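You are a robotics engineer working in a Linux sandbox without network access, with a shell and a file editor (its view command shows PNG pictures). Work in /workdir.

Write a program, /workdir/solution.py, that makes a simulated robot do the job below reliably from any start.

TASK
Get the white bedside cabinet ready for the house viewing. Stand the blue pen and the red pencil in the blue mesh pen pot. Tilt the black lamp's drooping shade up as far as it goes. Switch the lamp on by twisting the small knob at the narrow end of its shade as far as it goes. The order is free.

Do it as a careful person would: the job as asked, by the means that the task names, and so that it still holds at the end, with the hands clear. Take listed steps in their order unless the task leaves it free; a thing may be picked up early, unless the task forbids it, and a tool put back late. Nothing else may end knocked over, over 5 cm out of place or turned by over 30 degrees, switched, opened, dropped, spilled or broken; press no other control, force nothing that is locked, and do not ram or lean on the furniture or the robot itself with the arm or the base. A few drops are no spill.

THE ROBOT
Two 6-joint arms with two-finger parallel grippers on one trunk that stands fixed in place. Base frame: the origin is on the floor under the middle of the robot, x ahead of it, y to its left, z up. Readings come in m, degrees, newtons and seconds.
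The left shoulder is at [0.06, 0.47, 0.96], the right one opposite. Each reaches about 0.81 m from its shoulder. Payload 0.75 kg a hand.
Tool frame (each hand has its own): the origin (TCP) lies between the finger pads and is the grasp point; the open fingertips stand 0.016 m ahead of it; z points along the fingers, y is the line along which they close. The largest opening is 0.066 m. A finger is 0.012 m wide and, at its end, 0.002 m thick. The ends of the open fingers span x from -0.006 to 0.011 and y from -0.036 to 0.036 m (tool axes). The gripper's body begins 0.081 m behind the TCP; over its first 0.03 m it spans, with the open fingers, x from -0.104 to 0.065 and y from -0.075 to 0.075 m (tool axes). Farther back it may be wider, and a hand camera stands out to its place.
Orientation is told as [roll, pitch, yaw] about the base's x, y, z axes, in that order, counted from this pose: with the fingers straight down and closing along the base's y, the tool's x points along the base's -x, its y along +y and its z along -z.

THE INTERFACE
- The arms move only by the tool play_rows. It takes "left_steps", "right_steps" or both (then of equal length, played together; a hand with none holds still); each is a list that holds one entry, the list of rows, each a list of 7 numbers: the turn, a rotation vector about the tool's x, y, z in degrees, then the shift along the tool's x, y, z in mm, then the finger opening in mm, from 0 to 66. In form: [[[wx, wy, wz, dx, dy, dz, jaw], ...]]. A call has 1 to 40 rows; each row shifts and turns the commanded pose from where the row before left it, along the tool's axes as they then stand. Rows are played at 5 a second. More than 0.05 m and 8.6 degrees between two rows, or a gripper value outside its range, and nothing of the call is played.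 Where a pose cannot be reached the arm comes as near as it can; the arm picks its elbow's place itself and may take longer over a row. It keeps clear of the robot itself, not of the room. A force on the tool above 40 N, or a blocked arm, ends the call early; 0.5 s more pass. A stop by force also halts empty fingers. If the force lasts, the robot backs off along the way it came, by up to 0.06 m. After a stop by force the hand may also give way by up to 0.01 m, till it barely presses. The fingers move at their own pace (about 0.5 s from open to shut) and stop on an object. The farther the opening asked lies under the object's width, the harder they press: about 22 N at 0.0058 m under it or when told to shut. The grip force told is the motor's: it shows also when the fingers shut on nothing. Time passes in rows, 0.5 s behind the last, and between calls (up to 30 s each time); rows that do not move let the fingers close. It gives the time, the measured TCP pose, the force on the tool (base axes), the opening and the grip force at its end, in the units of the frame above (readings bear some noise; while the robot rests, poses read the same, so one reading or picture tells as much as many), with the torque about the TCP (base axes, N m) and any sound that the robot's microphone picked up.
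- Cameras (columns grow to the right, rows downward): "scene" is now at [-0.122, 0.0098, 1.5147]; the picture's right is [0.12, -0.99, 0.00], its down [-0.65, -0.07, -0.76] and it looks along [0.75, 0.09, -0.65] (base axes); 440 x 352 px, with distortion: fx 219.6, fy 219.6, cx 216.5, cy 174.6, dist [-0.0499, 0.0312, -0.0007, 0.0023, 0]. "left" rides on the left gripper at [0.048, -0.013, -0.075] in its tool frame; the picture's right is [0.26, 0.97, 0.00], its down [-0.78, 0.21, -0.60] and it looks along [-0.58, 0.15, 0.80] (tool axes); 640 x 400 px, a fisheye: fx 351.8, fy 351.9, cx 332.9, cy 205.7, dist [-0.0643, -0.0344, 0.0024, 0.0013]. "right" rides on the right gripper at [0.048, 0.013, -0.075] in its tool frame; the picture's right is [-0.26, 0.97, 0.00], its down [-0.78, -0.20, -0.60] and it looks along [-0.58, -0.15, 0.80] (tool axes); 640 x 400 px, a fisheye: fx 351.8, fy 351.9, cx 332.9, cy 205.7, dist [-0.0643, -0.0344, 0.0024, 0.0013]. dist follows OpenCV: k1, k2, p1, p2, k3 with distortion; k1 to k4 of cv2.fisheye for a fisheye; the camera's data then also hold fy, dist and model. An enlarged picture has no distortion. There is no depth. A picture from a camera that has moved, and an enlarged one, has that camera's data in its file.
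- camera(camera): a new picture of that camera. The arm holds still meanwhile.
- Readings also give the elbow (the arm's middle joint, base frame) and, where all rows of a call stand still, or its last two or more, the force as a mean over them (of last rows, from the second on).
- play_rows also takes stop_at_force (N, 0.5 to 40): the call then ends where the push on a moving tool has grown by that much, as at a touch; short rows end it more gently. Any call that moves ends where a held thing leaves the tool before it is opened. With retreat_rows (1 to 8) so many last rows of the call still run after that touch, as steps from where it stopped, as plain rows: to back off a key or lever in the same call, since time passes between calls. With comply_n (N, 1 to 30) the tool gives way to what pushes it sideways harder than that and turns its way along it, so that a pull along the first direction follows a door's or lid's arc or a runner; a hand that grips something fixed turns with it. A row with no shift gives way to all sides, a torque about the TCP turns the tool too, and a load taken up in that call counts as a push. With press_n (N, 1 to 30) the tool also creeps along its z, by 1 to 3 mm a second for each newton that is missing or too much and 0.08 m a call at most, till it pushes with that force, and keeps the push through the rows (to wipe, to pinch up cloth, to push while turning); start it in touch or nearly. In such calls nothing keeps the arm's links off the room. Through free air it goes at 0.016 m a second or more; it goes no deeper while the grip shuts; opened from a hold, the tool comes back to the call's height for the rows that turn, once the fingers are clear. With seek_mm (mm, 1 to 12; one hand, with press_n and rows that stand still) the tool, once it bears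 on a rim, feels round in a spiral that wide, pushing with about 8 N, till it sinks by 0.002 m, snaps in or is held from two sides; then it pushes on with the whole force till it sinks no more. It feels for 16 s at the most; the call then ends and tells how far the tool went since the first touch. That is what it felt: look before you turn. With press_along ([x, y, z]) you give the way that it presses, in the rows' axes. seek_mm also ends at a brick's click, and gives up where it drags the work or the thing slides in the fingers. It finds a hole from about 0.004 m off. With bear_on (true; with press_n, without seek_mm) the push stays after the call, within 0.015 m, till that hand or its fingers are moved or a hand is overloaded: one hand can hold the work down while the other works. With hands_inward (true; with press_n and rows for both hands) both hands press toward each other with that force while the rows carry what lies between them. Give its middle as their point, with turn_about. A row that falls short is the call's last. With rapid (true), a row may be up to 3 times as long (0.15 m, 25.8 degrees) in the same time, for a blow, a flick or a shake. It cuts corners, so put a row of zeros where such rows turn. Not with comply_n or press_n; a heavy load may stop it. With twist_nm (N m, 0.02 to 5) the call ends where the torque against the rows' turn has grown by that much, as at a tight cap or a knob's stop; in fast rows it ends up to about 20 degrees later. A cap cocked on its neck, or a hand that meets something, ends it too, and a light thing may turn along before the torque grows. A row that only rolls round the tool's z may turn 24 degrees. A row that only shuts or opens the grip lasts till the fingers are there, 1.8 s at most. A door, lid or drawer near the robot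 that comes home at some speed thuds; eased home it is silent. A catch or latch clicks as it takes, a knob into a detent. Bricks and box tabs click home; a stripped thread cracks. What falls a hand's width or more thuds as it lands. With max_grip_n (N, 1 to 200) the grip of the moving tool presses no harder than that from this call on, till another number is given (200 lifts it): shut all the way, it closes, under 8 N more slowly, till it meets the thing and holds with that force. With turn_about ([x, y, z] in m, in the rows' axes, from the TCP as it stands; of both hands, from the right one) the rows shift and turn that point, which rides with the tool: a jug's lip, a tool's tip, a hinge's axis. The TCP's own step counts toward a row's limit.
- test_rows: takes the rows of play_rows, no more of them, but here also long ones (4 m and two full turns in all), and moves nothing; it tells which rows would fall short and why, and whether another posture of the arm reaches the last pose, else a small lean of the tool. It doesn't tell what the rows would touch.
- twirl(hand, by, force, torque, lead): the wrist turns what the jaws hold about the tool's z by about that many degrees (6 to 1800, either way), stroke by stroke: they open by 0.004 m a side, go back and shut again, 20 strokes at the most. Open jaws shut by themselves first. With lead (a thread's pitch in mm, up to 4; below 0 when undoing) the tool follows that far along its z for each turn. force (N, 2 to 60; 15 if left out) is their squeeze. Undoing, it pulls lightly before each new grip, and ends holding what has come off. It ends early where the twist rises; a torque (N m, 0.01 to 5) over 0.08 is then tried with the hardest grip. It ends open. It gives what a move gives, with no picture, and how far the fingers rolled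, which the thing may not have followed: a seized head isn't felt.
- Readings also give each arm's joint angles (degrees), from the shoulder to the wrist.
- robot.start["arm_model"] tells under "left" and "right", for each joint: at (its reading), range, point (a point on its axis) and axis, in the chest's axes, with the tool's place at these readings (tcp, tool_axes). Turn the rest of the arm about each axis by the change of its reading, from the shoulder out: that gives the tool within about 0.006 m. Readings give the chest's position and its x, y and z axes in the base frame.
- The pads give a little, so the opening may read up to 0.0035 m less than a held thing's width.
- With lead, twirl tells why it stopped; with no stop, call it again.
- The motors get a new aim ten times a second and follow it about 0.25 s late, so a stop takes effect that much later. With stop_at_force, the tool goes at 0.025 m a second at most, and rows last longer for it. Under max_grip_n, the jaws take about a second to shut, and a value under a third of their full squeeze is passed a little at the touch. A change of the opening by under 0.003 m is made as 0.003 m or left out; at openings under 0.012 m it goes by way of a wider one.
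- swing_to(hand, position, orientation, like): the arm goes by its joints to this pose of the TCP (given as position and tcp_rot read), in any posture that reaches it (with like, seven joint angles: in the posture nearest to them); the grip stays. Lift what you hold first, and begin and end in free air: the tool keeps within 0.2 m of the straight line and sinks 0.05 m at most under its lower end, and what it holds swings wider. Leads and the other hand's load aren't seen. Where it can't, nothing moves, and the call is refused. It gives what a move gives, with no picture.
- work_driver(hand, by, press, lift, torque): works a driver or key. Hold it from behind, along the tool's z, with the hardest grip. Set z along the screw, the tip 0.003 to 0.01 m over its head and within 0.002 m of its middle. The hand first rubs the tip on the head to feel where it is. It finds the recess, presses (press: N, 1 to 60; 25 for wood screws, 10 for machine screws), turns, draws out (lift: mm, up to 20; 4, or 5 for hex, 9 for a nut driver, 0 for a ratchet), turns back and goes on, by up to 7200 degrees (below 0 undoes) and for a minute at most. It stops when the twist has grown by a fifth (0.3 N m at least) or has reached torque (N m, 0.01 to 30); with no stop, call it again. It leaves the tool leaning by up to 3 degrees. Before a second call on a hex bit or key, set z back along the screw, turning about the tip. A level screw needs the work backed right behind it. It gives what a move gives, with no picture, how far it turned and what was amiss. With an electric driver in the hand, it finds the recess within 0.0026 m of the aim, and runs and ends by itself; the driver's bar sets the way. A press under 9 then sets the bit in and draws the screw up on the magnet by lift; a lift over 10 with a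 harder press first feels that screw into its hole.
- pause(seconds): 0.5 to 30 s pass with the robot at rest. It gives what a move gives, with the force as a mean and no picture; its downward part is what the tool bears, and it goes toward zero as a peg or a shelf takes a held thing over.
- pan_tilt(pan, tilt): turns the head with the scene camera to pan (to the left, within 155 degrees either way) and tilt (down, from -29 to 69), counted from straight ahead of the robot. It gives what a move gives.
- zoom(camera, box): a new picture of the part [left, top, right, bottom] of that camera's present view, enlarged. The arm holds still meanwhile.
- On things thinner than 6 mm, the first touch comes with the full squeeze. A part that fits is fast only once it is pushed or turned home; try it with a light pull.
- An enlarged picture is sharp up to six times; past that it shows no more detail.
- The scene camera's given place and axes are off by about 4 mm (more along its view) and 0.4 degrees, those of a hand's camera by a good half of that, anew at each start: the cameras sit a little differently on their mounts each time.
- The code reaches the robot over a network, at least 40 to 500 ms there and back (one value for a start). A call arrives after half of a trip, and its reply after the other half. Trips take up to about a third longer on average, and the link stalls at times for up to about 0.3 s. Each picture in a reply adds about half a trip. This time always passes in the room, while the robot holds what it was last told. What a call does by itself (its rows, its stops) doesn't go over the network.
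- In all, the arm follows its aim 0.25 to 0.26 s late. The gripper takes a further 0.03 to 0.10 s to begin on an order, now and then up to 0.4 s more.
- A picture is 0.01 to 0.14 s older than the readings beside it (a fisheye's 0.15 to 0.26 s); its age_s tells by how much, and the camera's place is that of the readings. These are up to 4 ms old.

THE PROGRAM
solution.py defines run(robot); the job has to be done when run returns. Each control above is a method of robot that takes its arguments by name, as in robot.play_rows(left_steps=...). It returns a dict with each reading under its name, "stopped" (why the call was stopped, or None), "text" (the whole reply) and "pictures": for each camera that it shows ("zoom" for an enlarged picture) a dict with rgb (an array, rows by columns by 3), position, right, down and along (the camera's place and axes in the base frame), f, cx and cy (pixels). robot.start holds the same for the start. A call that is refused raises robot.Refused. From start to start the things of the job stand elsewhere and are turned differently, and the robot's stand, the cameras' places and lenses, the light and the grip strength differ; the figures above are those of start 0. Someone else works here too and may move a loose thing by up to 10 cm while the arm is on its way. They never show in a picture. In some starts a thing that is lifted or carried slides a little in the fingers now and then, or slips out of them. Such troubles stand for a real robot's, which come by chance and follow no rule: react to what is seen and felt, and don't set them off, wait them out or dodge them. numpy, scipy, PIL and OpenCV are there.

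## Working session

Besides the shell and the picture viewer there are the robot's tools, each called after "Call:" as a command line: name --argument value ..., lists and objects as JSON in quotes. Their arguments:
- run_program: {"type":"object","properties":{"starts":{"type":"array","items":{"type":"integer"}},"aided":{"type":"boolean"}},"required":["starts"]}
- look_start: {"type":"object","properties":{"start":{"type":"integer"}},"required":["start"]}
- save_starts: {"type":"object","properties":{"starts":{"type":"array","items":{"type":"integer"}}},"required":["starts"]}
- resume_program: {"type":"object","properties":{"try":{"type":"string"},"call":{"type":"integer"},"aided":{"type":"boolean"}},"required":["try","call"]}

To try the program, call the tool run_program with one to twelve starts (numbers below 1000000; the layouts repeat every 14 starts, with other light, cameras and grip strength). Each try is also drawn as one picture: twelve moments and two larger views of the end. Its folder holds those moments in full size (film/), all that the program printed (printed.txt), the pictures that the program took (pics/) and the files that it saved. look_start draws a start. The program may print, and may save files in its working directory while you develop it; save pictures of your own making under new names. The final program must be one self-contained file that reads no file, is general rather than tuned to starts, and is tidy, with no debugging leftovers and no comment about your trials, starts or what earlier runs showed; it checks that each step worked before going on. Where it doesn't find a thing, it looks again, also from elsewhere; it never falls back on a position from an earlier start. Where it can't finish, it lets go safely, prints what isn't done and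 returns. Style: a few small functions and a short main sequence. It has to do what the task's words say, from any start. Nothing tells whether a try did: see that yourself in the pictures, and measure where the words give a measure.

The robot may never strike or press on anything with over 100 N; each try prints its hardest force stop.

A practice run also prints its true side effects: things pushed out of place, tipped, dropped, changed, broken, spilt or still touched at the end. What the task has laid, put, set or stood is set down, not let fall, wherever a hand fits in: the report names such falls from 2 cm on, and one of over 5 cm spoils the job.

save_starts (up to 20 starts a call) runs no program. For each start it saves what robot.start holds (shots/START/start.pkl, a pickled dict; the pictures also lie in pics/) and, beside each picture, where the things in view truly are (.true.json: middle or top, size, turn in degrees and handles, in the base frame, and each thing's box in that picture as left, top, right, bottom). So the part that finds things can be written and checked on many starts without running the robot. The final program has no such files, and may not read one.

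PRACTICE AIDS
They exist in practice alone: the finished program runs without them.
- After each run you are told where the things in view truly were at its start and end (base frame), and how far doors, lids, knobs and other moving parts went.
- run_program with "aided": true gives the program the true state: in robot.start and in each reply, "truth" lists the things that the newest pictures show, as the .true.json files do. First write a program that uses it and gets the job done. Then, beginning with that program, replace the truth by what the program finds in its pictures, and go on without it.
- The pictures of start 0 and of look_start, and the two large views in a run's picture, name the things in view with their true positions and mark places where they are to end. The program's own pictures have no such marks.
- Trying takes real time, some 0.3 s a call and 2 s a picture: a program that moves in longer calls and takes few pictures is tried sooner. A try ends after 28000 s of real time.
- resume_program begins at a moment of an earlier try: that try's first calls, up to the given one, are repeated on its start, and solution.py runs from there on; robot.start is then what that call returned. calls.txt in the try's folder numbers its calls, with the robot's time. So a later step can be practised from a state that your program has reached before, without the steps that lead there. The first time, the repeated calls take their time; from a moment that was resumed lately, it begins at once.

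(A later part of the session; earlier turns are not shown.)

```bash
cd /workdir/dev; ls; cat sol.py
```

```text
__pycache__
build.sh
calib.py
e1.py
e2.py
e3.py
e4.py
fit.py
hook.py
lib.py
mont.py
sol.py
sol_v0.py
t1.py
t2.py
t3.py
t4.py
t5.py
t6.py
t7.py
t8.py
t9.py
"""Tidy the bedside cabinet: raise the lamp's shade, pot the pen and the pencil, switch the lamp on.

The head camera tells where things are. The arms' readings are off by centimetres, so every
contact is aimed afresh with the camera of the hand that makes it.
"""
import itertools
import warnings
from collections import namedtuple

import cv2
import numpy as np
from scipy.ndimage import map_coordinates
from scipy.spatial import cKDTree
from scipy.spatial.transform import Rotation

warnings.filterwarnings("ignore", "Gimbal lock")

X, Y, Z = np.eye(3)
DOWN = np.diag([-1.0, 1.0, -1.0])       # tool axes with the fingers straight down
TOP, DEPTH = 0.72, 0.325                # height and depth of the cabinet


class Failed(Exception):
    """A step did not work out."""


def require(condition, complaint):
    if not condition:
        raise Failed(complaint)


# ---------------------------------------------------------------- geometry

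def unit(v):
    return v / np.linalg.norm(v, axis=-1, keepdims=True)


def turn(axis, degrees):
    return Rotation.from_rotvec(axis * np.radians(degrees)).as_matrix()


def frame(z, x):
    """Axes with the given z, and x as near as can be to the given one."""
    z = unit(z)
    x = unit(x - z * (x @ z))
    return np.column_stack([x, np.cross(z, x), z])


def lathe(profile):
    """Points and normals of the surface swept round z by a profile of (z, radius) in mm."""
    corners = np.array(profile) / 1000
    edges = np.diff(corners, axis=0)
    slopes = np.arctan2(-edges[:, 1], edges[:, 0])
    rings = []
    for corner, edge, slope, before in zip(corners, edges, slopes, [slopes[0], *slopes]):
        rings += [(*corner, s) for s in np.arange(before, slope, 0.07)]
        count = int(np.linalg.norm(edge) / 0.003) + 1
        rings += [(*(corner + edge * (i + 0.5) / count), slope) for i in range(count)]
    z, r, slope = np.array(rings).T[:, :, None]
    angle = np.radians(np.arange(0, 360, 4))
    radial = np.column_stack([np.cos(angle), np.sin(angle), 0 * angle])
    points = r[..., None] * radial + z[..., None] * Z
    normals = np.cos(slope)[..., None] * radial + np.sin(slope)[..., None] * Z
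    return np.stack([points, normals]).reshape(2, -1, 3)


def cylinder(bottom, top, radius):
    return lathe([(bottom, radius - 1), (bottom, radius), (top, radius), (top, radius - 1)])


def placed(skin, origin, axes):
    return np.stack([origin + skin[0] @ axes.T, skin[1] @ axes.T])


def tube(path, radius):
    """Points and normals of a tube along a path given in mm."""
    path = np.array(path, float)
    return np.hstack([placed(lathe([(0, radius), (np.linalg.norm(b - a), radius)]), a / 1000, frame(b - a, Y))
                      for a, b in zip(path, path[1:])])


# ---------------------------------------------------------------- the things

def brightness(red, green, blue):
    return np.log((red + green + blue) / 3 + 20)


def not_blue(red, green, blue):
    return -2 * np.clip((blue - np.maximum(red, green)) / (blue + 25) - 0.04, 0, 0.3)


def not_red(red, green, blue):
    return -2 * np.clip((red - green - np.abs(green - blue)) / (red + 25) - 0.08, 0, 0.3)


class Thing(namedtuple("Thing", "origin axes tilt", defaults=[np.eye(3), 0])):
    """A thing in a pose. Each kind has a SHAPE, a PLAN (half length and radius of its outline
    from above) and a tone, the mix of colours in which it looks darker than its surroundings."""

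    def at(self, *point):
        return self.origin + self.axes @ point

    def skin(self, chosen=slice(None)):
        return placed(self.SHAPE[:, chosen], self.origin, self.axes)

    def chrome(self, chosen):
        return np.zeros(len(chosen), bool)

    def changed(self, change, about):
        """The thing shifted along (mm) and turned round (degrees) the axes of about, and tilted."""
        spin = turn(about.axes @ change[3:6], 1)
        origin = about.at(*change[:3] / 1000) + spin @ (self.origin - about.origin)
        return type(self)(origin, spin @ self.axes, self.tilt + change[6])

    def carried(self, before, after):
        """The thing, moved along with another from one pose to the next."""
        spin = after.axes @ before.axes.T
        return type(self)(after.origin + spin @ (self.origin - before.origin), spin @ self.axes)


class Lamp(Thing):
    """Its x points away from the shade's mouth and its y along the hinge; tilt is the angle of
    the shade's axis from the vertical."""
    PARTS = [lathe([(0, 69), (0, 70), (7.5, 73), (18, 73), (22, 66), (23, 60)]),
             tube([(30, 0, 50), (30, 0, 100), (31, 0, 140), (19, 0, 189), (4, 0, 226), (-17, 0, 257),
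                   (-42, 0, 289)], 5.1),
             lathe([(-149, 57), (-149.4, 58), (-118.5, 52.9), (-97.4, 48.7), (-71.1, 41), (-52, 26.5), (-42.2, 22.4),
                    (-4.9, 22.4), (-0.4, 19), (1.3, 2.3), (9, 2.3), (9.6, 5), (15.5, 5), (17, 0)])]
    SHAPE, PLAN, tone = np.hstack(PARTS), (0, 0.073), staticmethod(brightness)
    PART = np.repeat(["base", "stem", "shade"], [part.shape[1] for part in PARTS])
    RAISED = 97.2

    def shade(self):
        """Middle of the shade's narrow end, with z along the knob and x to the underside."""
        axes = self.axes @ turn(Y, self.tilt)
        return Thing(self.at(-0.0451, 0, 0.2968) + axes @ [-0.0232, 0, 0.0284], axes)

    def skin(self, chosen=slice(None)):
        hinged = self.PART[chosen, None] == "shade"
        return np.where(hinged, placed(self.SHAPE[:, chosen], *self.shade()[:2]), super().skin(chosen))

    def chrome(self, chosen):
        return self.PART[chosen] == "stem"


class Pot(Thing):
    RADIUS, HEIGHT = 0.04, 0.098
    SHAPE, PLAN, tone = cylinder(0, 98, 40), (0, 0.04), staticmethod(not_blue)


class Pen(Thing):
    """The origin is the middle of the blue barrel, and z points to the tip."""
    ENDS, HOLD = (-0.048, 0.094), 0.03
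    SHAPE, PLAN, tone = cylinder(-40.5, 40.5, 5.2), (0.036, 0.005), staticmethod(not_blue)


class Pencil(Thing):
    """The origin is the middle of the red paint, and z runs along it."""
    ENDS, HOLD = (-0.086, 0.086), 0.048
    SHAPE, PLAN, tone = cylinder(-68.5, 68.5, 3.8), (0.065, 0.004), staticmethod(not_red)


# ---------------------------------------------------------------- seeing

def project(pic, points):
    """Pixels of points given in the base frame."""
    local = (points - pic["position"]) @ np.column_stack([pic["right"], pic["down"], pic["along"]])
    across = np.linalg.norm(local[..., :2], axis=-1, keepdims=True) + 1e-9
    angle = np.minimum(np.arctan2(across, local[..., 2:]), 1.3)
    if pic.get("model") == "fisheye":
        radius = angle * np.polyval([*pic["dist"][::-1], 1], angle ** 2)
    else:
        radius = np.tan(angle)
        if "dist" in pic:
            radius *= np.polyval([pic["dist"][1], pic["dist"][0], 1], np.minimum(radius, 1) ** 2)
    return local[..., :2] * radius / across * [pic["f"], pic.get("fy", pic["f"])] + [pic["cx"], pic["cy"]]


def toned(pic, tone):
    return tone(*cv2.split(cv2.GaussianBlur(pic["rgb"].astype(np.float32), (0, 0), 0.8)))


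def sample(image, pixels):
    return map_coordinates(image, np.moveaxis(pixels, -1, 0)[::-1], order=1, cval=np.nan)


def outline(pic, skin, spacing):
    """Indices of evenly spread skin points that stand against the background in the picture."""
    sight = unit(skin[0] - pic["position"])
    distance = np.linalg.norm(skin[0] - pic["position"], axis=1)
    facing = np.abs((sight * skin[1]).sum(1))
    edge = np.argsort(facing)[:np.count_nonzero(facing < 0.04)]
    beside = unit(skin[0, edge] + 0.005 * skin[1, edge] - pic["position"])
    free = cKDTree(sight, balanced_tree=False).query(beside)[0] * distance[edge] > 0.003
    cells = np.round(beside[free] * distance.mean() / spacing)
    return edge[free][np.unique(cells, axis=0, return_index=True)[1]]


def fit(pic, guess, spread, about):
    """Lay a thing's outline on the picture's edges, first by a narrowing random search round guess,
    then by least squares. Returns the thing and the share of its outline that was found."""
    image, rng, spread = toned(pic, guess.tone), np.random.default_rng(0), np.array(spread, float)

    def linearised(change, width):
        """Pixels inside and outside the outline, how they move with each number, and which are chrome."""
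        edge = outline(pic, guess.changed(change * spread, about).skin(), max(width, 0.002))
        depth = np.minimum(width, np.where(guess.chrome(edge), 0.004, guess.PLAN[1]))[:, None]
        skins = [guess.changed(c * spread, about).skin(edge) for c in [change, *(change + np.eye(7) / 10)]]
        pixels = project(pic, np.array([[points - depth * out, points + width * out] for points, out in skins]))
        return pixels[0], (pixels[1:] - pixels[0]) * 10, guess.chrome(edge)

    def search():
        change, scatter, count = np.zeros(7), 1.5 * np.eye(7), 5000
        for width in np.geomspace(0.01, 0.0015, 10):
            pixels, slopes, chrome = linearised(change, width)
            tries = rng.multivariate_normal(change, scatter, count)
            inside, outside = sample(image, pixels + np.tensordot(tries - change, slopes, 1)).swapaxes(0, 1)
            contrast = np.nan_to_num(outside - inside)
            found = np.clip(np.where(chrome, np.abs(contrast), contrast) / 0.5, 0, 1).mean(1)
            best = tries[np.argsort(0.002 * (tries ** 2).sum(1) - found)[:50]]
            change, scatter, count = best.mean(0), 1.7 * np.cov(best.T) + 1e-4 * np.eye(7), 600
        return change

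    def polish(change):
        for reach in (5, 5, 4, 3, 2, 1.5, 1.5):
            pixels, slopes, chrome = linearised(change, 0.001)
            middle, across = pixels.mean(0), unit(pixels[1] - pixels[0])
            mm = np.maximum(np.linalg.norm(pixels[1] - pixels[0], axis=1) / 2, 1)
            offsets = np.linspace(-reach, reach, 41)[:, None] * mm
            inside, outside = (sample(image, middle + (offsets[..., None] + side) * across) for side in (-1.5, 1.5))
            step = np.nan_to_num(np.where(chrome, np.abs(outside - inside), outside - inside))
            miss, sharp = offsets[step.argmax(0), np.arange(len(mm))], step.max(0) > 0.2
            jacobian, move = (slopes.mean(1) * across).sum(2).T, np.zeros(7)
            for _ in range(5):
                misfit = (miss - jacobian @ move) / (mm * reach / 3)
                weighted = jacobian.T * sharp * np.where(chrome, 0.2, 1) / (1 + misfit ** 2)
                move = np.linalg.solve(weighted @ jacobian + np.eye(7), weighted @ miss - change)
            change = change + move
        shown = ~np.isnan(sample(image, middle)) & ~chrome
        return (sharp & shown & (np.abs(miss) < mm)).sum() / max(shown.sum(), 40), change

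    share, change = max((polish(search()) for _ in range(3)), key=lambda result: result[0])
    return guess.changed(change * spread, about), share


class Room:
    """What the head camera has seen, and what the arms have to keep clear of."""
    GRID = np.stack(np.meshgrid(np.arange(0.2, 0.74, 0.002), np.arange(-0.32, 0.46, 0.002), TOP + 0.004,
                                indexing="ij"), -1)[:, :, 0]

    def __init__(self, robot):
        self.robot, self.view = robot, robot.start["pictures"]["scene"]
        self.wall, self.lamp, self.pot, self.arms = 0.6, None, None, []

    def close_up(self, centre, size, camera="scene", view=None):
        """Enlarged picture that shows size metres round a point."""
        view = view or self.view
        middle = project(view, centre)
        half = np.array([1.25, 1]) * size * view["f"] / np.linalg.norm(centre - view["position"])
        box = np.clip([middle - half, middle + half], 0, view["rgb"].shape[1::-1])
        return self.robot.zoom(camera=camera, box=box.round().astype(int).ravel().tolist())["pictures"]["zoom"]

    def overview(self):
        return self.close_up(np.array([0.44, 0.07, TOP]), 0.3)

    def from_above(self, pic, tone):
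        return sample(toned(pic, tone), project(pic, self.GRID))

    def spot(self, pic, kind, ignore=False):
        """Place and direction on the cabinet at which the kind's plan stands out most."""
        image = self.from_above(pic, kind.tone)
        image = np.where(np.isnan(image) | ignore, np.nanmedian(image), image)
        (half, radius), found = kind.PLAN, []
        offsets = np.moveaxis(np.mgrid[-50:51, -50:51, :1][..., 0], 0, -1) * 0.002
        for yaw in range(0, 180 if half else 1, 4):
            along = turn(Z, yaw) @ X
            gap = np.linalg.norm(offsets - np.clip(offsets @ along, -half, half)[..., None] * along, axis=2) - radius
            inner, outer = gap < 0, np.abs(gap - 0.009) < 0.005
            contrast = cv2.filter2D(image, -1, outer / outer.sum() - inner / inner.sum())
            contrast[self.GRID[..., 0] > self.wall - radius] = 0
            found.append((contrast.max(), self.GRID.reshape(-1, 3)[contrast.argmax()], along))
        return max(found, key=lambda place: place[0])

    def find_wall(self, pic):
        """The cabinet's top is lighter than the wall behind it and the gap before it."""
        image = self.from_above(pic, brightness)[:, 70:-70]
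        drop = np.clip(np.nan_to_num(image[:-4] - image[4:]), -0.15, 0.15).mean(1)
        depth = round(DEPTH / 0.002)
        self.wall = self.GRID[np.argmax(drop[depth:] - drop[:-depth]) + depth + 2, 0, 0] + 0.02

    def find_lamp(self, pic):
        foot = self.spot(pic, Lamp)[1] - [0.012, 0, 0.004]
        pic = self.close_up(foot + [0, 0.04, 0.2], 0.23)
        guesses = [Lamp(foot, turn(Z, yaw), tilt) for yaw in (-90, -60, -120) for tilt in (40, 80)]
        for guess in [self.lamp] * (self.lamp is not None) + guesses:
            lamp, share = fit(pic, guess, [12, 12, 3, 0.3, 0.3, 15, 15], guess)
            if share > 0.7:
                self.lamp = lamp
                return
        raise Failed("the lamp was not found")

    def find_pot(self, pic):
        foot = self.spot(pic, Pot)[1] - 0.004 * Z
        pot, share = fit(self.close_up(foot + 0.05 * Z, 0.12), Pot(foot), [15, 15, 2, 0.3, 0.3, 0, 0], Thing(foot))
        require(share > 0.4, "the pot was not found")
        self.pot = pot

    def find_stick(self, kind, pic):
        """The pen or the pencil as it lies on the cabinet, or None."""
        heights = np.linspace(0, Pot.HEIGHT, 8)[:, None, None, None] / (pic["position"][2] - TOP)
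        sight_lines = self.GRID + heights * (pic["position"] - self.GRID)
        behind_pot = np.linalg.norm((sight_lines - self.pot.origin)[..., :2], axis=-1).min(0) < Pot.RADIUS + 0.008
        _, place, along = self.spot(pic, kind, behind_pot)
        stick, share = fit(pic, kind(place, frame(along, Z)), [1, 4, 8, 4, 0.3, 0, 0], Thing(place, frame(along, Z)))
        beyond = sample(toned(pic, brightness), project(pic, np.array([stick.at(0, 0, z) for z in (-0.058, 0.058)])))
< truncated lines 339-409 >
...moveaxis(centres, -1, 0)
        gaps = np.min([self.room.obstacles(self).query(centres, distance_upper_bound=0.12)[0], z - floor,
                       self.room.wall - x,
                       np.maximum(self.room.wall - 0.05 - x, y + 0.28),                 # window frame
                       np.maximum(x - 0.175, z - 0.833),                                # the robot's own deck
                       np.maximum(np.hypot(x - 0.06, np.abs(y) - 0.47) - 0.07, z - 1)], axis=0) - radii
        joints = self.joints(positions, axes)
        strain = np.abs(joints - np.clip(joints, *self.EASY)) / np.abs(self.LIMITS - self.EASY).min(0)
        cost = ((np.maximum(0.05 - gaps, 0) / 0.025) ** 4).sum(1) + (strain ** 2).sum(1)
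        cost = cost.reshape(shape).mean(1)
        joints = joints.reshape(*shape, 6)
        beyond = (joints != np.clip(joints, *self.LIMITS)).any(2).sum(1)
        return cost + 1000 * beyond, np.where(beyond[:, None], -1, gaps.min(1).reshape(shape))

    def choose(self, options, course, dislike=lambda *option: 0, floor=TOP):
        """The option whose course of poses suits the arm best."""
        options = list(options)
        courses = [course(*option) for option in options]
        cost, gaps = self.rate(*(np.array([[pose[i] for pose in c] for c in courses]) for i in (0, 1)), floor)
        best = np.argmin(cost + [dislike(*option) for option in options])
        require(gaps[best].min() > -1, f"it is out of the {self.hand} arm's reach")
        return options[best]

    def play(self, rows, **how):
        for first in range(0, len(rows), 40):
            steps = [[[float(value) for value in row] for row in rows[first:first + 40]]]
            reply = self.read(self.robot.play_rows(**{self.hand + "_steps": steps}, **how))
            if reply["stopped"] or "press_n" in how:
                self.aim = self.position, self.axes
            require(not reply["stopped"], reply["stopped"])
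        return reply

    def follow(self, poses, step, **how):
        """Straight from pose to pose."""
        rows = []
        for position, axes in poses:
            (before, held), self.aim = self.aim, (position, axes)
            spin = Rotation.from_matrix(held.T @ axes).as_rotvec(degrees=True)
            count = int(max(np.linalg.norm(position - before) / step, np.linalg.norm(spin) / 7)) + 1
            shift = (position - before) * 1000 / count
            rows += [[*spin / count, *shift @ held @ turn(spin, i / count), self.jaw] for i in range(count)]
        return self.play(rows, **how)

    def move(self, position, axes, within=0.0015):
        """Straight to a pose, aiming beyond it as far as the soft joints stop short of it."""
        lead, twist = np.zeros(3), np.zeros(3)
        for _ in range(6):
            self.follow([(position + lead, turn(twist, 1) @ axes)], step=0.01)
            if np.linalg.norm(position - self.position) < within:
                return
            lead = np.clip(lead + position - self.position, -0.014, [0.014, 0.014, 0.026])
            twist = np.clip(twist + Rotation.from_matrix(axes @ self.axes.T).as_rotvec(degrees=True), -3, 3)
        require(np.linalg.norm(position - self.position) < 0.015, f"the {self.hand} hand did not get there")

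    def travel(self, position, axes):
        """To a pose through free air, bending the way round whatever is near it."""
        ends = self.joints(np.array([self.position, position]), np.array([self.axes, axes]))
        count = int(max(np.linalg.norm(position - self.position) / 0.02, np.ptp(ends, axis=0).max() / 6)) + 4
        joints, line = np.linspace(*ends, count), np.linspace(self.position, position, count)
        turns = (Rotation.from_euler("ZY", np.column_stack([joints[:, 0], joints[:, 1] + joints[:, 2]]), degrees=True)
                 * Rotation.from_euler("ZYZ", joints[:, 3:], degrees=True)).as_matrix()
        waves = np.sin(np.outer(np.linspace(0, np.pi, count), [1, 2, 3])) / [1, 2, 3]
        rng, tries = np.random.default_rng(0), np.zeros((1, 3, 3))
        for scatter in (0.1, 0.07, 0.05, 0.03, 0.02, 0.01):
            tries = np.vstack([tries, tries[rng.integers(len(tries), size=100)] + rng.normal(0, scatter, (100, 3, 3))])
            cost, gaps = self.rate(line + waves @ tries, np.tile(turns, (len(tries), 1, 1, 1)))
            best = np.argsort(cost + 30 * (tries ** 2).sum((1, 2)))[:5]
            tries, gaps = tries[best], gaps[best[0]]
        require(gaps.min() > min(gaps[0], gaps[-1], 0.03) - 0.012 > -1, f"the {self.hand} hand has no free way")
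        self.follow(zip((line + waves @ tries[0])[1:], turns[1:]), step=0.03)
        self.move(position, axes, within=0.006)

    def grip(self, jaw, force=200):
        self.jaw = jaw
        self.play([[0, 0, 0, 0, 0, 0, jaw]], max_grip_n=force)

    def press_down(self, force, seconds, **how):
        rows = [[0, 0, 0, 0, 0, 0, self.jaw]] * round(5 * seconds)
        self.play(rows, press_n=force, press_along=(-Z @ self.axes).tolist(), **how)

    def relax(self):
        """Aim at the very pose that the hand is in; after a press, the aim lies somewhere beyond it."""
        orientation = Rotation.from_matrix(self.axes @ DOWN).as_euler("xyz", degrees=True)
        self.aim = self.position, self.axes
        self.read(self.robot.swing_to(hand=self.hand, position=self.position.tolist(),
                                      orientation=orientation.tolist(), like=self.posture))

    def back_off(self, distance):
        self.move(self.position - distance * self.axes[:, 2], self.axes, within=0.01)

    def park(self):
        place = np.array([0.26, 0.42 * self.side, 1.13])
        if np.linalg.norm(self.position - place) > 0.02:
            self.travel(place, DOWN)

    def sight(self, thing, doubt=1.0, least=0.45):
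        """The thing as this hand's camera has it, which takes in the errors of the arm's readings."""
        pic = self.robot.camera(camera=self.hand)["pictures"][self.hand]
        seen, share = fit(pic, thing, doubt * np.array([16, 16, 16, 4, 4, 4, 0.5]), Thing(self.position))
        require(share > least, f"the {self.hand} hand does not see the {type(thing).__name__.lower()} where it was")
        return seen


# ---------------------------------------------------------------- the lamp

def stem_pose(lamp, back, yaw, pitch):
    axes = lamp.axes @ turn(Z, yaw) @ turn(Y, -pitch) @ frame(-X, -Z)
    return lamp.at(0.03, 0, 0.145) - back * axes[:, 2], axes


def lifting_pose(lamp, tilt, gap, back, yaw, pitch):
    """The fingers under the shade, at a gap from it."""
    shade = lamp._replace(tilt=tilt).shade()
    axes = lamp.axes @ turn(Y, (tilt - 90) / 2) @ turn(Z, yaw) @ turn(X, -pitch) @ frame(Y, -Z)
    return shade.at(0.059 + gap, 0, -0.12) - back * axes[:, 2], axes


def hold_stem(arm, lamp):
    arm.grip(66)
    style = arm.choose(itertools.product((-5, -15, -25, -35), (15, 23, 30)),
                       lambda *style: [stem_pose(lamp, back, *style) for back in (0.09, 0)],
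                       lambda yaw, pitch: (yaw / 15) ** 2)
    arm.travel(*stem_pose(lamp, 0.09, *style))
    seen = arm.sight(lamp)
    arm.move(*stem_pose(seen, 0.035, *style))
    seen = arm.sight(seen, 0.4)
    arm.move(*stem_pose(seen, 0, *style))
    arm.grip(0)
    require(0.005 < arm.opening < 0.016, "the lamp's stem is not in the fingers")
    arm.press_down(10, 2, bear_on=True)


def push_shade_up(arm, lamp):
    arm.grip(66)
    style = arm.choose(itertools.product((0, -10, -20, -30), (0, 10, 20)),
                       lambda *style: [lifting_pose(lamp, lamp.tilt, 0.035, back, *style) for back in (0.11, 0)]
                       + [lifting_pose(lamp, Lamp.RAISED, 0, 0, *style)])
    arm.travel(*lifting_pose(lamp, lamp.tilt, 0.035, 0.11, *style))
    seen = arm.sight(lamp)
    arm.grip(0)
    arm.move(*lifting_pose(seen, lamp.tilt, 0.025, 0.08, *style), within=0.004)
    arm.move(*lifting_pose(seen, lamp.tilt, 0.025, 0, *style), within=0.004)
    arm.follow([lifting_pose(seen, tilt, 0, 0, *style) for tilt in np.linspace(lamp.tilt, Lamp.RAISED, 9)], 0.006)
    arm.move(*lifting_pose(seen, Lamp.RAISED + 4, 0, 0, *style), within=0.003)
    arm.move(*lifting_pose(seen, Lamp.RAISED, 0.025, 0, *style), within=0.008)
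    arm.move(*lifting_pose(seen, Lamp.RAISED, 0.025, 0.11, *style), within=0.02)


def raise_shade(room, left, right):
    """The hinge is stiff and the lamp light, so one hand holds the stem while the other pushes."""
    hold_stem(right, room.lamp)
    push_shade_up(left, room.lamp)
    right.relax()
    right.grip(66)
    right.back_off(0.09)
    room.lamp = room.lamp._replace(tilt=Lamp.RAISED)
    left.park()
    room.find_lamp(room.overview())
    require(room.lamp.tilt > Lamp.RAISED - 1.5, "the shade is not all the way up")


def knob_pose(lamp, back, aside, roll):
    shade = lamp.shade()
    axes = shade.axes @ turn(Z, roll) @ frame(-Z, X)
    return shade.at(0.001, 0, 0.023 + back) + aside * axes[:, 0], axes


def switch_on(room, arm):
    start, end = -45, 15
    arm.grip(66)
    arm.travel(*knob_pose(room.lamp, 0.06, 0.07, start))
    seen = arm.sight(room.lamp)
    arm.move(*knob_pose(seen, 0.03, 0.04, start))
    seen = arm.sight(seen, 0.3)
    arm.move(*knob_pose(seen, 0.015, 0, start))
    seen = arm.sight(seen, 0.2)
    arm.grip(24)
    for stroke in range(3):
        arm.move(*knob_pose(seen, 0, 0, start))
        arm.grip(0, 12)
        require(0.006 < arm.opening < 0.013, "the knob is not in the fingers")
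        room.close_up(room.lamp.shade().origin, .07)
        for _ in range(3):
            arm.follow([(arm.aim[0], arm.aim[1] @ turn(Z, (start - end) / 3))], 0.01)
        arm.grip(24)
    arm.back_off(0.06)


# ---------------------------------------------------------------- pen and pencil

def grasp_pose(stick, back, way, slope, lean):
    """Fingertips round the stick near one end, sloping toward the other, which lies along way * z."""
    along = way * stick.axes[:, 2]
    axes = turn(along, lean) @ frame(-Z + along * along[2], -along) @ turn(Y, slope - 90)
    return stick.at(0, 0, stick.ENDS[way < 0] + way * stick.HOLD) - (0.014 + back) * axes[:, 2], axes


def choose_grasp(arm, stick):
    return arm.choose(itertools.product((1, -1), (48, 55, 62, 69, 76), (0, -8, 8, -16, 16, -24, 24)),
                      lambda *style: [grasp_pose(stick, back, *style) for back in (0.06, 0.03, 0)],
                      lambda way, slope, lean: ((slope - 65) / 12) ** 2 + (lean / 7) ** 2, floor=TOP - 0.035)


def pick_up(arm, stick):
    """Returns the stick's pose in the tool's axes, with z pointing to its free end."""
    arm.grip(66)
    style = choose_grasp(arm, stick)
    position, axes = grasp_pose(stick, 0.1, *style)
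    arm.travel(position + 0.02 * axes[:, 0], axes)
    seen = arm.sight(stick)
    arm.move(*grasp_pose(seen, 0.05, *style), within=0.004)
    seen = arm.sight(seen, 0.5)
    arm.grip(44)
    position, axes = grasp_pose(seen, 0, *style)
    arm.move(position + 0.02 * Z, axes, within=0.003)
    seen = arm.sight(seen, 0.3)
    position, axes = grasp_pose(seen, 0, *style)
    arm.grip(24)
    arm.move(position + 0.008 * Z, axes)
    arm.press_down(3, 2.4)
    arm.robot.camera(camera="left")
    arm.grip(0)
    arm.relax()
    arm.robot.camera(camera="left")
    require(0.003 < arm.opening < 0.015, "the fingers closed on nothing")
    held = seen.carried(Thing(position, axes), Thing(np.zeros(3)))
    arm.load = np.array([[*held.at(0, 0, z), 0.008] for z in np.linspace(*held.ENDS, 7)])
    arm.move(arm.position + 0.04 * Z, arm.axes, within=0.02)
    return held


def lower_end(held):
    """The free end of a stick in the tool's axes, with z pointing out of it."""
    ends = [held.at(0, 0, z) for z in held.ENDS]
    near, far = sorted(ends, key=np.linalg.norm)
    return Thing(far, frame(far - near, Z))


def potting_pose(pot, held, height, yaw, lean):
    """The stick's lower end at a height above the pot's floor, leaning toward the hand."""
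    axes = turn(Z, yaw) @ turn(Y, -lean) @ frame(-Z, X)
    tip = Thing(pot.origin + 0.05 * Z + (height - 0.05) * axes[:, 2] / axes[2, 2], axes)
    return Thing(np.zeros(3)).carried(lower_end(held), tip)[:2]


def side_view(room, arm):
    """A picture of the pot from the right hand, with the camera's place corrected by the pot."""
    def pose(x, y, z, roll):
        place = np.array([x, y, z])
        return place, frame(room.pot.origin + 0.12 * Z - place, -Z) @ turn(Z, roll) @ turn(Y, 25)

    if arm.position[1] < -0.3 or arm.position[2] > 1.05:
        arm.travel(*pose(*arm.choose(itertools.product((0.24, 0.28), (-0.22, -0.16), (0.93, 0.98), (-60, -30, 0, 30, 60, 180)),
                                     lambda *style: [pose(*style)])))
    plain = room.robot.camera(camera=arm.hand)["pictures"][arm.hand]
    pic = room.close_up(room.pot.origin + 0.12 * Z, 0.19, arm.hand, plain)
    seen, share = fit(pic, room.pot, [16, 16, 16, 4, 4, 4, 0], Thing(arm.position))
    require(share > 0.4, "the right hand does not see the pot")
    camera = Thing(pic["position"], np.column_stack([pic["right"], pic["down"], pic["along"]])).carried(seen, room.pot)
    return dict(pic, position=camera.origin, **dict(zip(("right", "down", "along"), camera.axes.T)))


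def locate_held(room, left, right, held, doubt):
    """Where the stick really is, from two sides; again in the tool's axes."""
    hand, base = Thing(left.position, left.axes), Thing(np.zeros(3))
    guess = held.carried(base, hand)
    room.find_pot(room.overview())
    pic = room.close_up(guess.origin, 0.13)
    stick, share = fit(pic, guess, doubt * np.array([16, 16, 16, 5, 12, 5, 0]), hand)
    require(share > 0.3, "the head camera does not see it in the hand")
    sight_line = Thing(stick.origin, frame(stick.origin - pic["position"], stick.axes[:, 2]))
    stick, share = fit(side_view(room, right), stick, [2, 2, 20 * doubt, 1, 10 * doubt, 1, 0], sight_line)
    require(share > 0.3, "the right hand does not see it in the left")
    print("   STICK", stick.at(0, 0, np.mean(stick.ENDS)), stick.axes[:, 2])
    return stick.carried(hand, base)


def put_in_pot(room, left, right, held):
    style = left.choose(itertools.product(range(-150, 1, 15), (-10, 0, 10, 20)),
                        lambda *style: [potting_pose(room.pot, held, height, *style) for height in (0.16, 0.12, 0)],
                        lambda yaw, lean: ((yaw + 90) / 40) ** 2 + (lean / 8) ** 2, floor=TOP - 0.04)
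    left.travel(*potting_pose(room.pot, held, 0.16, *style))
    held = locate_held(room, left, right, held, 1)
    left.move(*potting_pose(room.pot, held, 0.115, *style), within=0.004)
    held = locate_held(room, left, right, held, 0.4)
    left.move(*potting_pose(room.pot, held, 0.105, *style), within=0.004)
    left.move(*potting_pose(room.pot, held, 0.005, *style), within=0.003)
    room.close_up(room.pot.origin + 0.08 * Z, 0.12)
    left.grip(30)
    left.load = np.empty((0, 4))
    left.back_off(0.07)
```

```bash
cd /workdir/dev; cat hook.py; cat build.sh; cat e4.py; cat lib.py; ls ../runs; cat ../runs/014_start5/printed.txt | head -80
```

```text
# ------------------------------------------------ development logging (not part of the final program)
import os, sys, time
np.set_printoptions(precision=4, suppress=True, linewidth=200)
_n=[0]; MOM=[0]; TRUTH={}
def _overlay(pic,ls):
    im=pic['rgb'][:,:,::-1].copy()
    for l,col in zip(ls,[(0,255,0),(0,200,255)]):
        s=l.skin()
        for u,v in project(pic,s[0,outline(pic,s,.004)]):
            if abs(u)<3000 and abs(v)<3000: cv2.circle(im,(int(u+.5),int(v+.5)),1 if col[1]==255 else 0,col,-1)
    return im
_fit=fit
def fit(pic,guess,spread,centre):
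    t,s=_fit(pic,guess,spread,centre); _n[0]+=1
    print('  FIT %02d %s share %.2f'%(_n[0],type(t).__name__,s),'at',t.origin,'moved mm',((t.origin-guess.origin)*1000).round(1),'rot',Rotation.from_matrix(t.axes@guess.axes.T).as_rotvec(degrees=True).round(1),
          *(['tilt %.1f'%(t.tilt-62.2),'cap moved',((t.shade().origin-guess.shade().origin)*1000).round(1)] if isinstance(t,Lamp) else ['z',t.axes[:,2].round(3)]))
    cv2.imwrite('fit%02d.png'%_n[0],_overlay(pic,[t,guess])); return t,s
_read=Arm.read
def _rd(self,r):
    _read(self,r); h=self.hand; f=sys._getframe(1); names=[]
    while f and len(names)<5 and f.f_code.co_name!='run':
        if f.f_code.co_name not in('play','follow'): names.append(f.f_code.co_name+':%d'%f.f_lineno)
        f=f.f_back
    print('%5.1f'%r['time'],h[0],'<'.join(names[:2]),self.position,*(['lag',((self.aim[0]-self.position)*1000).round(1),Rotation.from_matrix(self.aim[1]@self.axes.T).as_rotvec(degrees=True).round(1)] if hasattr(self,'aim') else []),'F',r[h+'_wrist_force'],'o',r[h+'_opening'],'q',[round(q) for i,q in enumerate(r[h+'_joint angles']) if i!=2],(r.get('stopped') or '')[:150],r.get('heard') or '',*(['M',r[h+'_moment']] if MOM[0] else []))
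    _truth(r); return r
def _truth(r):
    for t in r.get('truth',[]):
        v=(t['centre'],t.get('now'),t.get('yaw'),t.get('tilt'))
        if TRUTH.get(t['name'])!=v and not any(w in t['name'] for w in ('cord','book','door')): print('     T',t['name'],*v)
        TRUTH[t['name']]=v
Arm.read=_rd
_cu=Room.close_up
def _close(self,*a):
    class P:
        def zoom(_,**k):
            r=rb.zoom(**k); _truth(r); return r
    rb=self.robot; self.robot=P()
    try: return _cu(self,*a)
    finally: self.robot=rb
Room.close_up=_close
_choose=Arm.choose
def _ch(self,options,course,*a,**k):
    o=_choose(self,options,course,*a,**k); c=course(*o); P=np.array([p[0] for p in c]);A=np.array([p[1] for p in c])
    cost,g=self.rate(P[None],A[None],k.get('floor',TOP)); print('  CHOOSE',o,'cost %.1f'%cost[0],'gaps',g[0].round(3),'joints',self.joints(P,A).round().astype(int).tolist()); return o
Arm.choose=_ch
_req=require
def require(c,why):
    if not c: print('  FAILED:',why)
    _req(c,why)
#!/bin/bash
cat /workdir/dev/sol.py /workdir/dev/hook.py $1 > /workdir/solution.py
def run(robot):
    room=Room(robot); left,right=Arm(robot,room,'left'),Arm(robot,room,'right')
    left.park(); right.park(); room.survey(); print('wall',room.wall)
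    raise_shade(room,left,right)
    MOM[0]=1
    try: switch_on(room,right)
    except Failed: right.grip(40); right.back_off(.06)
    MOM[0]=0
    right.park()
    room.survey()
    room.close_up(room.lamp.shade().at(0,0,-.1),.15)
    print('STICKS')
    for kind in (Pen,Pencil):
        stick=room.find_stick(kind,room.overview())
        side_view(room,right)
        held=pick_up(left,stick)
        put_in_pot(room,left,right,held)
        left.park()
        room.close_up(room.pot.origin + 0.08 * Z, 0.12); side_view(room,right)
import numpy as np, cv2, json, pickle, warnings
warnings.simplefilter("ignore")
from scipy.spatial.transform import Rotation as Rot
np.set_printoptions(precision=4, suppress=True, linewidth=160)
R0=np.diag([-1.,1,-1])
def unit(v): v=np.asarray(v,float); return v/np.linalg.norm(v,axis=-1,keepdims=True)
def R_of(rpy): return Rot.from_euler('xyz',rpy,degrees=True).as_matrix()@R0
def rpy_of(R): return Rot.from_matrix(R@R0.T).as_euler('xyz',degrees=True).tolist()
def rot(axis,deg): return Rot.from_rotvec(unit(axis)*np.radians(deg)).as_matrix()
def frame(z,x):
    z=unit(z); x=np.asarray(x,float); x=unit(x-z*(x@z)); return np.column_stack([x,np.cross(z,x),z])
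def pose(r,h): return np.array(r[h+'_position']),R_of(r[h+'_tcp_rot'])
def rows_between(p0,Ra,p1,Rb,jaw,step=0.02,turn=6,n=None):
    rv=Rot.from_matrix(Ra.T@Rb).as_rotvec()
    if n is None: n=int(max(1,np.ceil(np.linalg.norm(p1-p0)/step),np.ceil(np.degrees(np.linalg.norm(rv))/turn)))
    out=[]
    for i in range(n):
        Ri=Ra@Rot.from_rotvec(rv*i/n).as_matrix()
        out.append([*np.degrees(rv/n),*(Ri.T@(p1-p0)/n*1000),jaw])
    return [[float(v) for v in r] for r in out]
def show(r,h,tag=''):
    print(tag,'t',r['time'],r[h+'_position'],r[h+'_tcp_rot'],'F',r[h+'_wrist_force'],'M',r[h+'_moment'],'open',r[h+'_opening'],r[h+'_grasp_force'],'q',r[h+'_joint angles'],r['stopped'] or '')
def loadpic(path):
    d=json.load(open(path[:-4]+'.json')); d={k:(np.array(v) if isinstance(v,list) else v) for k,v in d.items()}
    d['rgb']=cv2.imread(path)[:,:,::-1].copy(); return d
def axes(p): return np.column_stack([p['right'],p['down'],p['along']])
def project(p,X):
    Y=(np.atleast_2d(X)-p['position'])@axes(p)
    m=p.get('model')
    if m=='fisheye':
        r=np.hypot(Y[:,0],Y[:,1]); t=np.arctan2(r,Y[:,2]); k=p['dist']
        td=t*(1+k[0]*t**2+k[1]*t**4+k[2]*t**6+k[3]*t**8)
        xy=Y[:,:2]*(td/np.maximum(r,1e-9))[:,None]
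    else:
        xy=Y[:,:2]/Y[:,2:]
        if m=='radial':
            k1,k2,p1,p2,k3=p['dist']; x,y=xy.T; r2=x*x+y*y; s=1+k1*r2+k2*r2**2+k3*r2**3
            xy=np.column_stack([x*s+2*p1*x*y+p2*(r2+2*x*x),y*s+p1*(r2+2*y*y)+2*p2*x*y])
    return xy*[p['f'],p.get('fy',p['f'])]+[p['cx'],p['cy']]
def rays(p,uv):
    uv=np.atleast_2d(np.asarray(uv,float)); xy=(uv-[p['cx'],p['cy']])/[p['f'],p.get('fy',p['f'])]
    m=p.get('model')
    if m=='fisheye':
        td=np.linalg.norm(xy,axis=1); t=td.copy(); k=p['dist']
        for _ in range(20): t=td/(1+k[0]*t**2+k[1]*t**4+k[2]*t**6+k[3]*t**8)
        Y=np.column_stack([xy*(np.sin(t)/np.maximum(td,1e-9))[:,None],np.cos(t)])
    else:
        if m=='radial': xy=cv2.undistortPoints(xy[:,None,:],np.eye(3),np.asarray(p['dist']))[:,0]
        Y=np.column_stack([xy,np.ones(len(xy))])
    return unit(Y@axes(p).T)
def onplane(p,uv,z):
    d=rays(p,uv); return p['position']+d*((z-p['position'][2])/d[:,2])[:,None]

SIDE={'left':-1,'right':1}
def Rz(a): return rot([0,0,1],a)
def Ry(a): return rot([0,1,0],a)
def ik(h,p,R):
    s=SIDE[h]; S=np.array([.06,-.47*s,.96]); w=p-.2*R[:,2]-S; D=np.linalg.norm(w)
    if D>.604: return []
    az=np.degrees(np.arctan2(w[1],w[0])); e=np.degrees(np.arctan2(np.hypot(w[0],w[1]),w[2]))
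    a=e-np.degrees(np.arccos((.306**2+D*D-.09)/(2*.306*D))); f=e+np.degrees(np.arccos((.09+D*D-.306**2)/(2*.3*D)))
    A,B,C=Rot.from_matrix((Rz(az)@Ry(f)).T@R).as_euler('ZYZ',degrees=True)
    wrap=lambda x:(x+180)%360-180
    return [np.array([s*az,a-11.3,0,f-a+11.3,s*wrap(x),y,s*wrap(z)]) for x,y,z in ((A,B,C),(A+180,-B,C+180))]
class Arm:
    def __init__(s,robot,h): s.robot,s.h=robot,h; s.take(robot.start)
    def take(s,r,tag=None):
        s.r=r; s.p,s.R=pose(r,s.h); s.open=r[s.h+'_opening']
        if not hasattr(s,'jaw'): s.jaw=min(66,s.open*1000)
        if tag is not None: show(r,s.h,tag)
        return r
    def play(s,rows,tag='',**k):
        for i in range(0,len(rows),40):
            r=s.take(s.robot.play_rows(**{s.h+'_steps':[rows[i:i+40]]},**k),tag)
            if r['stopped']: break
        return r
    def go(s,p,R=None,tag='go',step=.015,turn=6,n=1,**k):
        R=s.R if R is None else R
        for i in range(n):
            r=s.play(rows_between(s.p,s.R,np.array(p,float),R,s.jaw,step,turn),tag,**k)
            if np.linalg.norm(s.p-p)<.0012: break
        return r
    def path(s,poses,tag='path',step=.015,turn=6,**k):
        rows=[];a=(s.p,s.R)
        for b in poses: rows+=rows_between(*a,*b,s.jaw,step,turn); a=b
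        return s.play(rows,tag,**k)
    def swing(s,p,R,br=0,tag='swing'):
        q=ik(s.h,np.array(p,float),R); print('  ik',q[br] if q else None)
        return s.take(s.robot.swing_to(hand=s.h,position=[float(v) for v in p],orientation=rpy_of(R),like=q[br].tolist()),tag)
    def grip(s,j,**k): s.jaw=j; return s.play([[0,0,0,0,0,0,j]],'grip',**k)
    def cam(s): return s.robot.camera(camera=s.h)['pictures'][s.h]
def lampframe(x,y,yaw,tilt):
    ex=np.array([np.cos(np.radians(yaw)),np.sin(np.radians(yaw)),0]); ez=np.array([0,0,1.]); t=np.radians(tilt+62.4)
    piv=np.array([x,y,1.017])-.0452*ex; a=np.sin(t)*ex+np.cos(t)*ez; n=-np.cos(t)*ex+np.sin(t)*ez
    return piv,piv+.0285*a+.0238*n,a,n,np.cross(ez,ex)
def zoomat(robot,p,X,half):
    u,v=project(p,X)[0]; k=half*p['f']/np.linalg.norm(X-p['position'])
    return robot.zoom(camera='scene',box=[int(u-k*1.25),int(v-k),int(u+k*1.25),int(v+k)])
def tr(r,*names):
    for t in r.get('truth',[]):
        if t['name'] in names: print('   T',t['name'],t['centre'],t.get('now'),t.get('yaw'),t.get('tilt'))
    return {t['name']:t for t in r.get('truth',[])}
002_start1
003_start5
004_start5
005_start5
006_start5
007_start5
008_start5
009_start5
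010_start5
011_start5
012_start2
012_start5
013_start11
013_start2
013_start5
013_start9
014_start5
  0.0 l __init__:352 [0.3034 0.1831 1.1457] F [-0.3, -0.9, -0.4] o 0.066 q [50, 7, 65, 0, 109, 50]  
     T pen [0.34, 0.121, 0.725] None 119.0 0
     T pen pot [0.408, 0.267, 0.769] None 179.0 0
     T pencil [0.557, 0.085, 0.724] None 108.0 0
     T lamp shade [0.447, -0.001, 0.986] -28.0 None None
     T lamp switch [0.454, -0.053, 1.063] -0.0 None None
     T desk lamp [0.46, -0.095, 0.871] None -82.0 0
  0.0 r __init__:352 [ 0.2733 -0.0982  1.1454] F [-0.5, 0.8, 0.6] o 0.066 q [60, 20, 46, 0, 115, 60]  
  3.9 l travel:455<park:479 [0.2619 0.4204 1.1285] lag [-1.9 -0.4  1.5] [ 0.4 -0.2  0.1] F [10.8, -3.8, 9.0] o 0.066 q [13, -27, 103, 0, 104, 13]  
  5.1 l move:433<travel:456 [0.2615 0.421  1.1283] lag [-1.5 -1.   1.7] [ 0.4 -0.3 -0. ] F [7.8, -2.6, 5.3] o 0.066 q [13, -27, 103, 0, 104, 13]  
 10.1 r travel:455<park:479 [ 0.2623 -0.4199  1.1286] lag [-2.3 -0.1  1.4] [-0.5 -0.4  0. ] F [10.7, 4.2, 8.2] o 0.066 q [13, -27, 102, 1, 104, 14]  
 11.2 r move:433<travel:456 [ 0.2614 -0.4204  1.1284] lag [-1.4  0.4  1.6] [-0.6 -0.5  0. ] F [9.9, 3.7, 8.0] o 0.066 q [13, -27, 103, 1, 104, 13]  
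  FIT 01 Lamp share 0.99 at [ 0.4616 -0.0985  0.7139] moved mm [ 9.6 -0.5 -6.1] rot [-0.2  0.6  7.8] tilt -27.9 cap moved [ 6.5  4.1 -6.4]
  FIT 02 Pot share 0.96 at [0.4053 0.2629 0.7196] moved mm [-0.7 -1.1 -0.4] rot [-0.2 -0.   0. ] z [-0.     0.003  1.   ]
wall 0.6080000000000003
 16.7 r grip:460<hold_stem:504 [ 0.2608 -0.4207  1.1277] lag [-0.8  0.7  2.3] [-0.6 -0.6  0. ] F [8.3, 3.3, 4.0] o 0.066 q [13, -27, 103, 1, 104, 13]  
  CHOOSE (-15, 23) cost 1.8 gaps [0.033 0.026] joints [[12, 38, 102, 88, 61, -134], [23, 47, 93, 97, 54, -135]]
 23.6 r travel:455<hold_stem:508 [ 0.4561 -0.2086  0.9013] lag [ 1.1 -1.1 -6.7] [-0.6  0.1 -0.5] F [-0.7, -2.2, 4.8] o 0.066 q [12, 26, 113, 88, 61, -134]  
 24.8 r move:433<travel:456 [ 0.4564 -0.2085  0.9009] lag [ 0.8 -1.2 -6.3] [-0.5  0.1 -0.4] F [-1.3, -0.9, 5.5] o 0.066 q [12, 26, 113, 88, 61, -134]  
 26.1 r move:433<travel:456 [ 0.4575 -0.2088  0.8953] lag [ 0.5 -2.  -7.1] [-0.8  0.6 -0.5] F [3.2, -0.6, 4.6] o 0.066 q [12, 27, 113, 88, 61, -135]  
  FIT 03 Lamp share 0.66 at [ 0.4466 -0.1043  0.7009] moved mm [-15.   -5.8 -13. ] rot [-5.6 -1.2  1.1] tilt -28.0 cap moved [-22.9  26.4 -19.5]
 30.4 r move:433<hold_stem:510 [ 0.4429 -0.1498  0.8681] lag [ 3.1  0.3 -3.1] [-0.8 -0.3 -0.1] F [-13.2, -5.6, 5.6] o 0.066 q [22, 29, 111, 91, 51, -134]  
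 31.6 r move:433<hold_stem:510 [ 0.4462 -0.1484  0.8663] lag [ 2.9 -0.8 -4.4] [-0.8 -0.3 -0.3] F [-12.9, -6.3, 5.2] o 0.066 q [22, 30, 110, 90, 50, -134]  
 32.8 r move:433<hold_stem:510 [ 0.4481 -0.1478  0.8669] lag [ 0.8 -2.5 -6.2] [-0.9  0.2 -0.2] F [-3.6, -2.5, 5.7] o 0.066 q [22, 30, 110, 91, 50, -134]  
 33.9 r move:433<hold_stem:510 [ 0.4475 -0.1477  0.8662] lag [-0.7 -4.3 -7.4] [-0.9  0.5 -0.3] F [1.7, 0.1, 4.0] o 0.066 q [22, 30, 110, 91, 50, -134]  
 35.2 r move:433<hold_stem:510 [ 0.4454 -0.1495  0.8637] lag [-0.1 -4.4 -6.1] [-0.7  0.8 -0.5] F [5.4, 2.8, 4.7] o 0.066 q [22, 30, 110, 91, 50, -135]  
  FIT 04 Lamp share 0.29 at [ 0.4497 -0.0917  0.7111] moved mm [ 3.1 12.7 10.2] rot [-1.3  0.4 -0.9] tilt -28.0 cap moved [ 6.9 20.4  8.3]
  FAILED: the right hand does not see the lamp where it was
Traceback (most recent call last):
  File "solution.py", line 730, in run
    raise_shade(room,left,right)
    ~~~~~~~~~~~^^^^^^^^^^^^^^^^^
  File "solution.py", line 536, in raise_shade
    hold_stem(right, room.lamp)
    ~~~~~~~~~^^^^^^^^^^^^^^^^^^
  File "solution.py", line 511, in hold_stem
    seen = arm.sight(seen, 0.4)
  File "solution.py", line 485, in sight
    require(share > least, f"the {self.hand} hand does not see the {type(thing).__name__.lower()} where it was")
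    ~~~~~~~^^^^^^^^^^^^^^^^^^^^^^^^^^^^^^^^^^^^^^^^^^^^^^^^^^^^^^^^^^^^^^^^^^^^^^^^^^^^^^^^^^^^^^^^^^^^^^^^^^^^^
  File "solution.py", line 726, in require
    _req(c,why)
    ~~~~^^^^^^^
  File "solution.py", line 29, in require
    raise Failed(complaint)
<run_path>.Failed: the right hand does not see the lamp where it was
```

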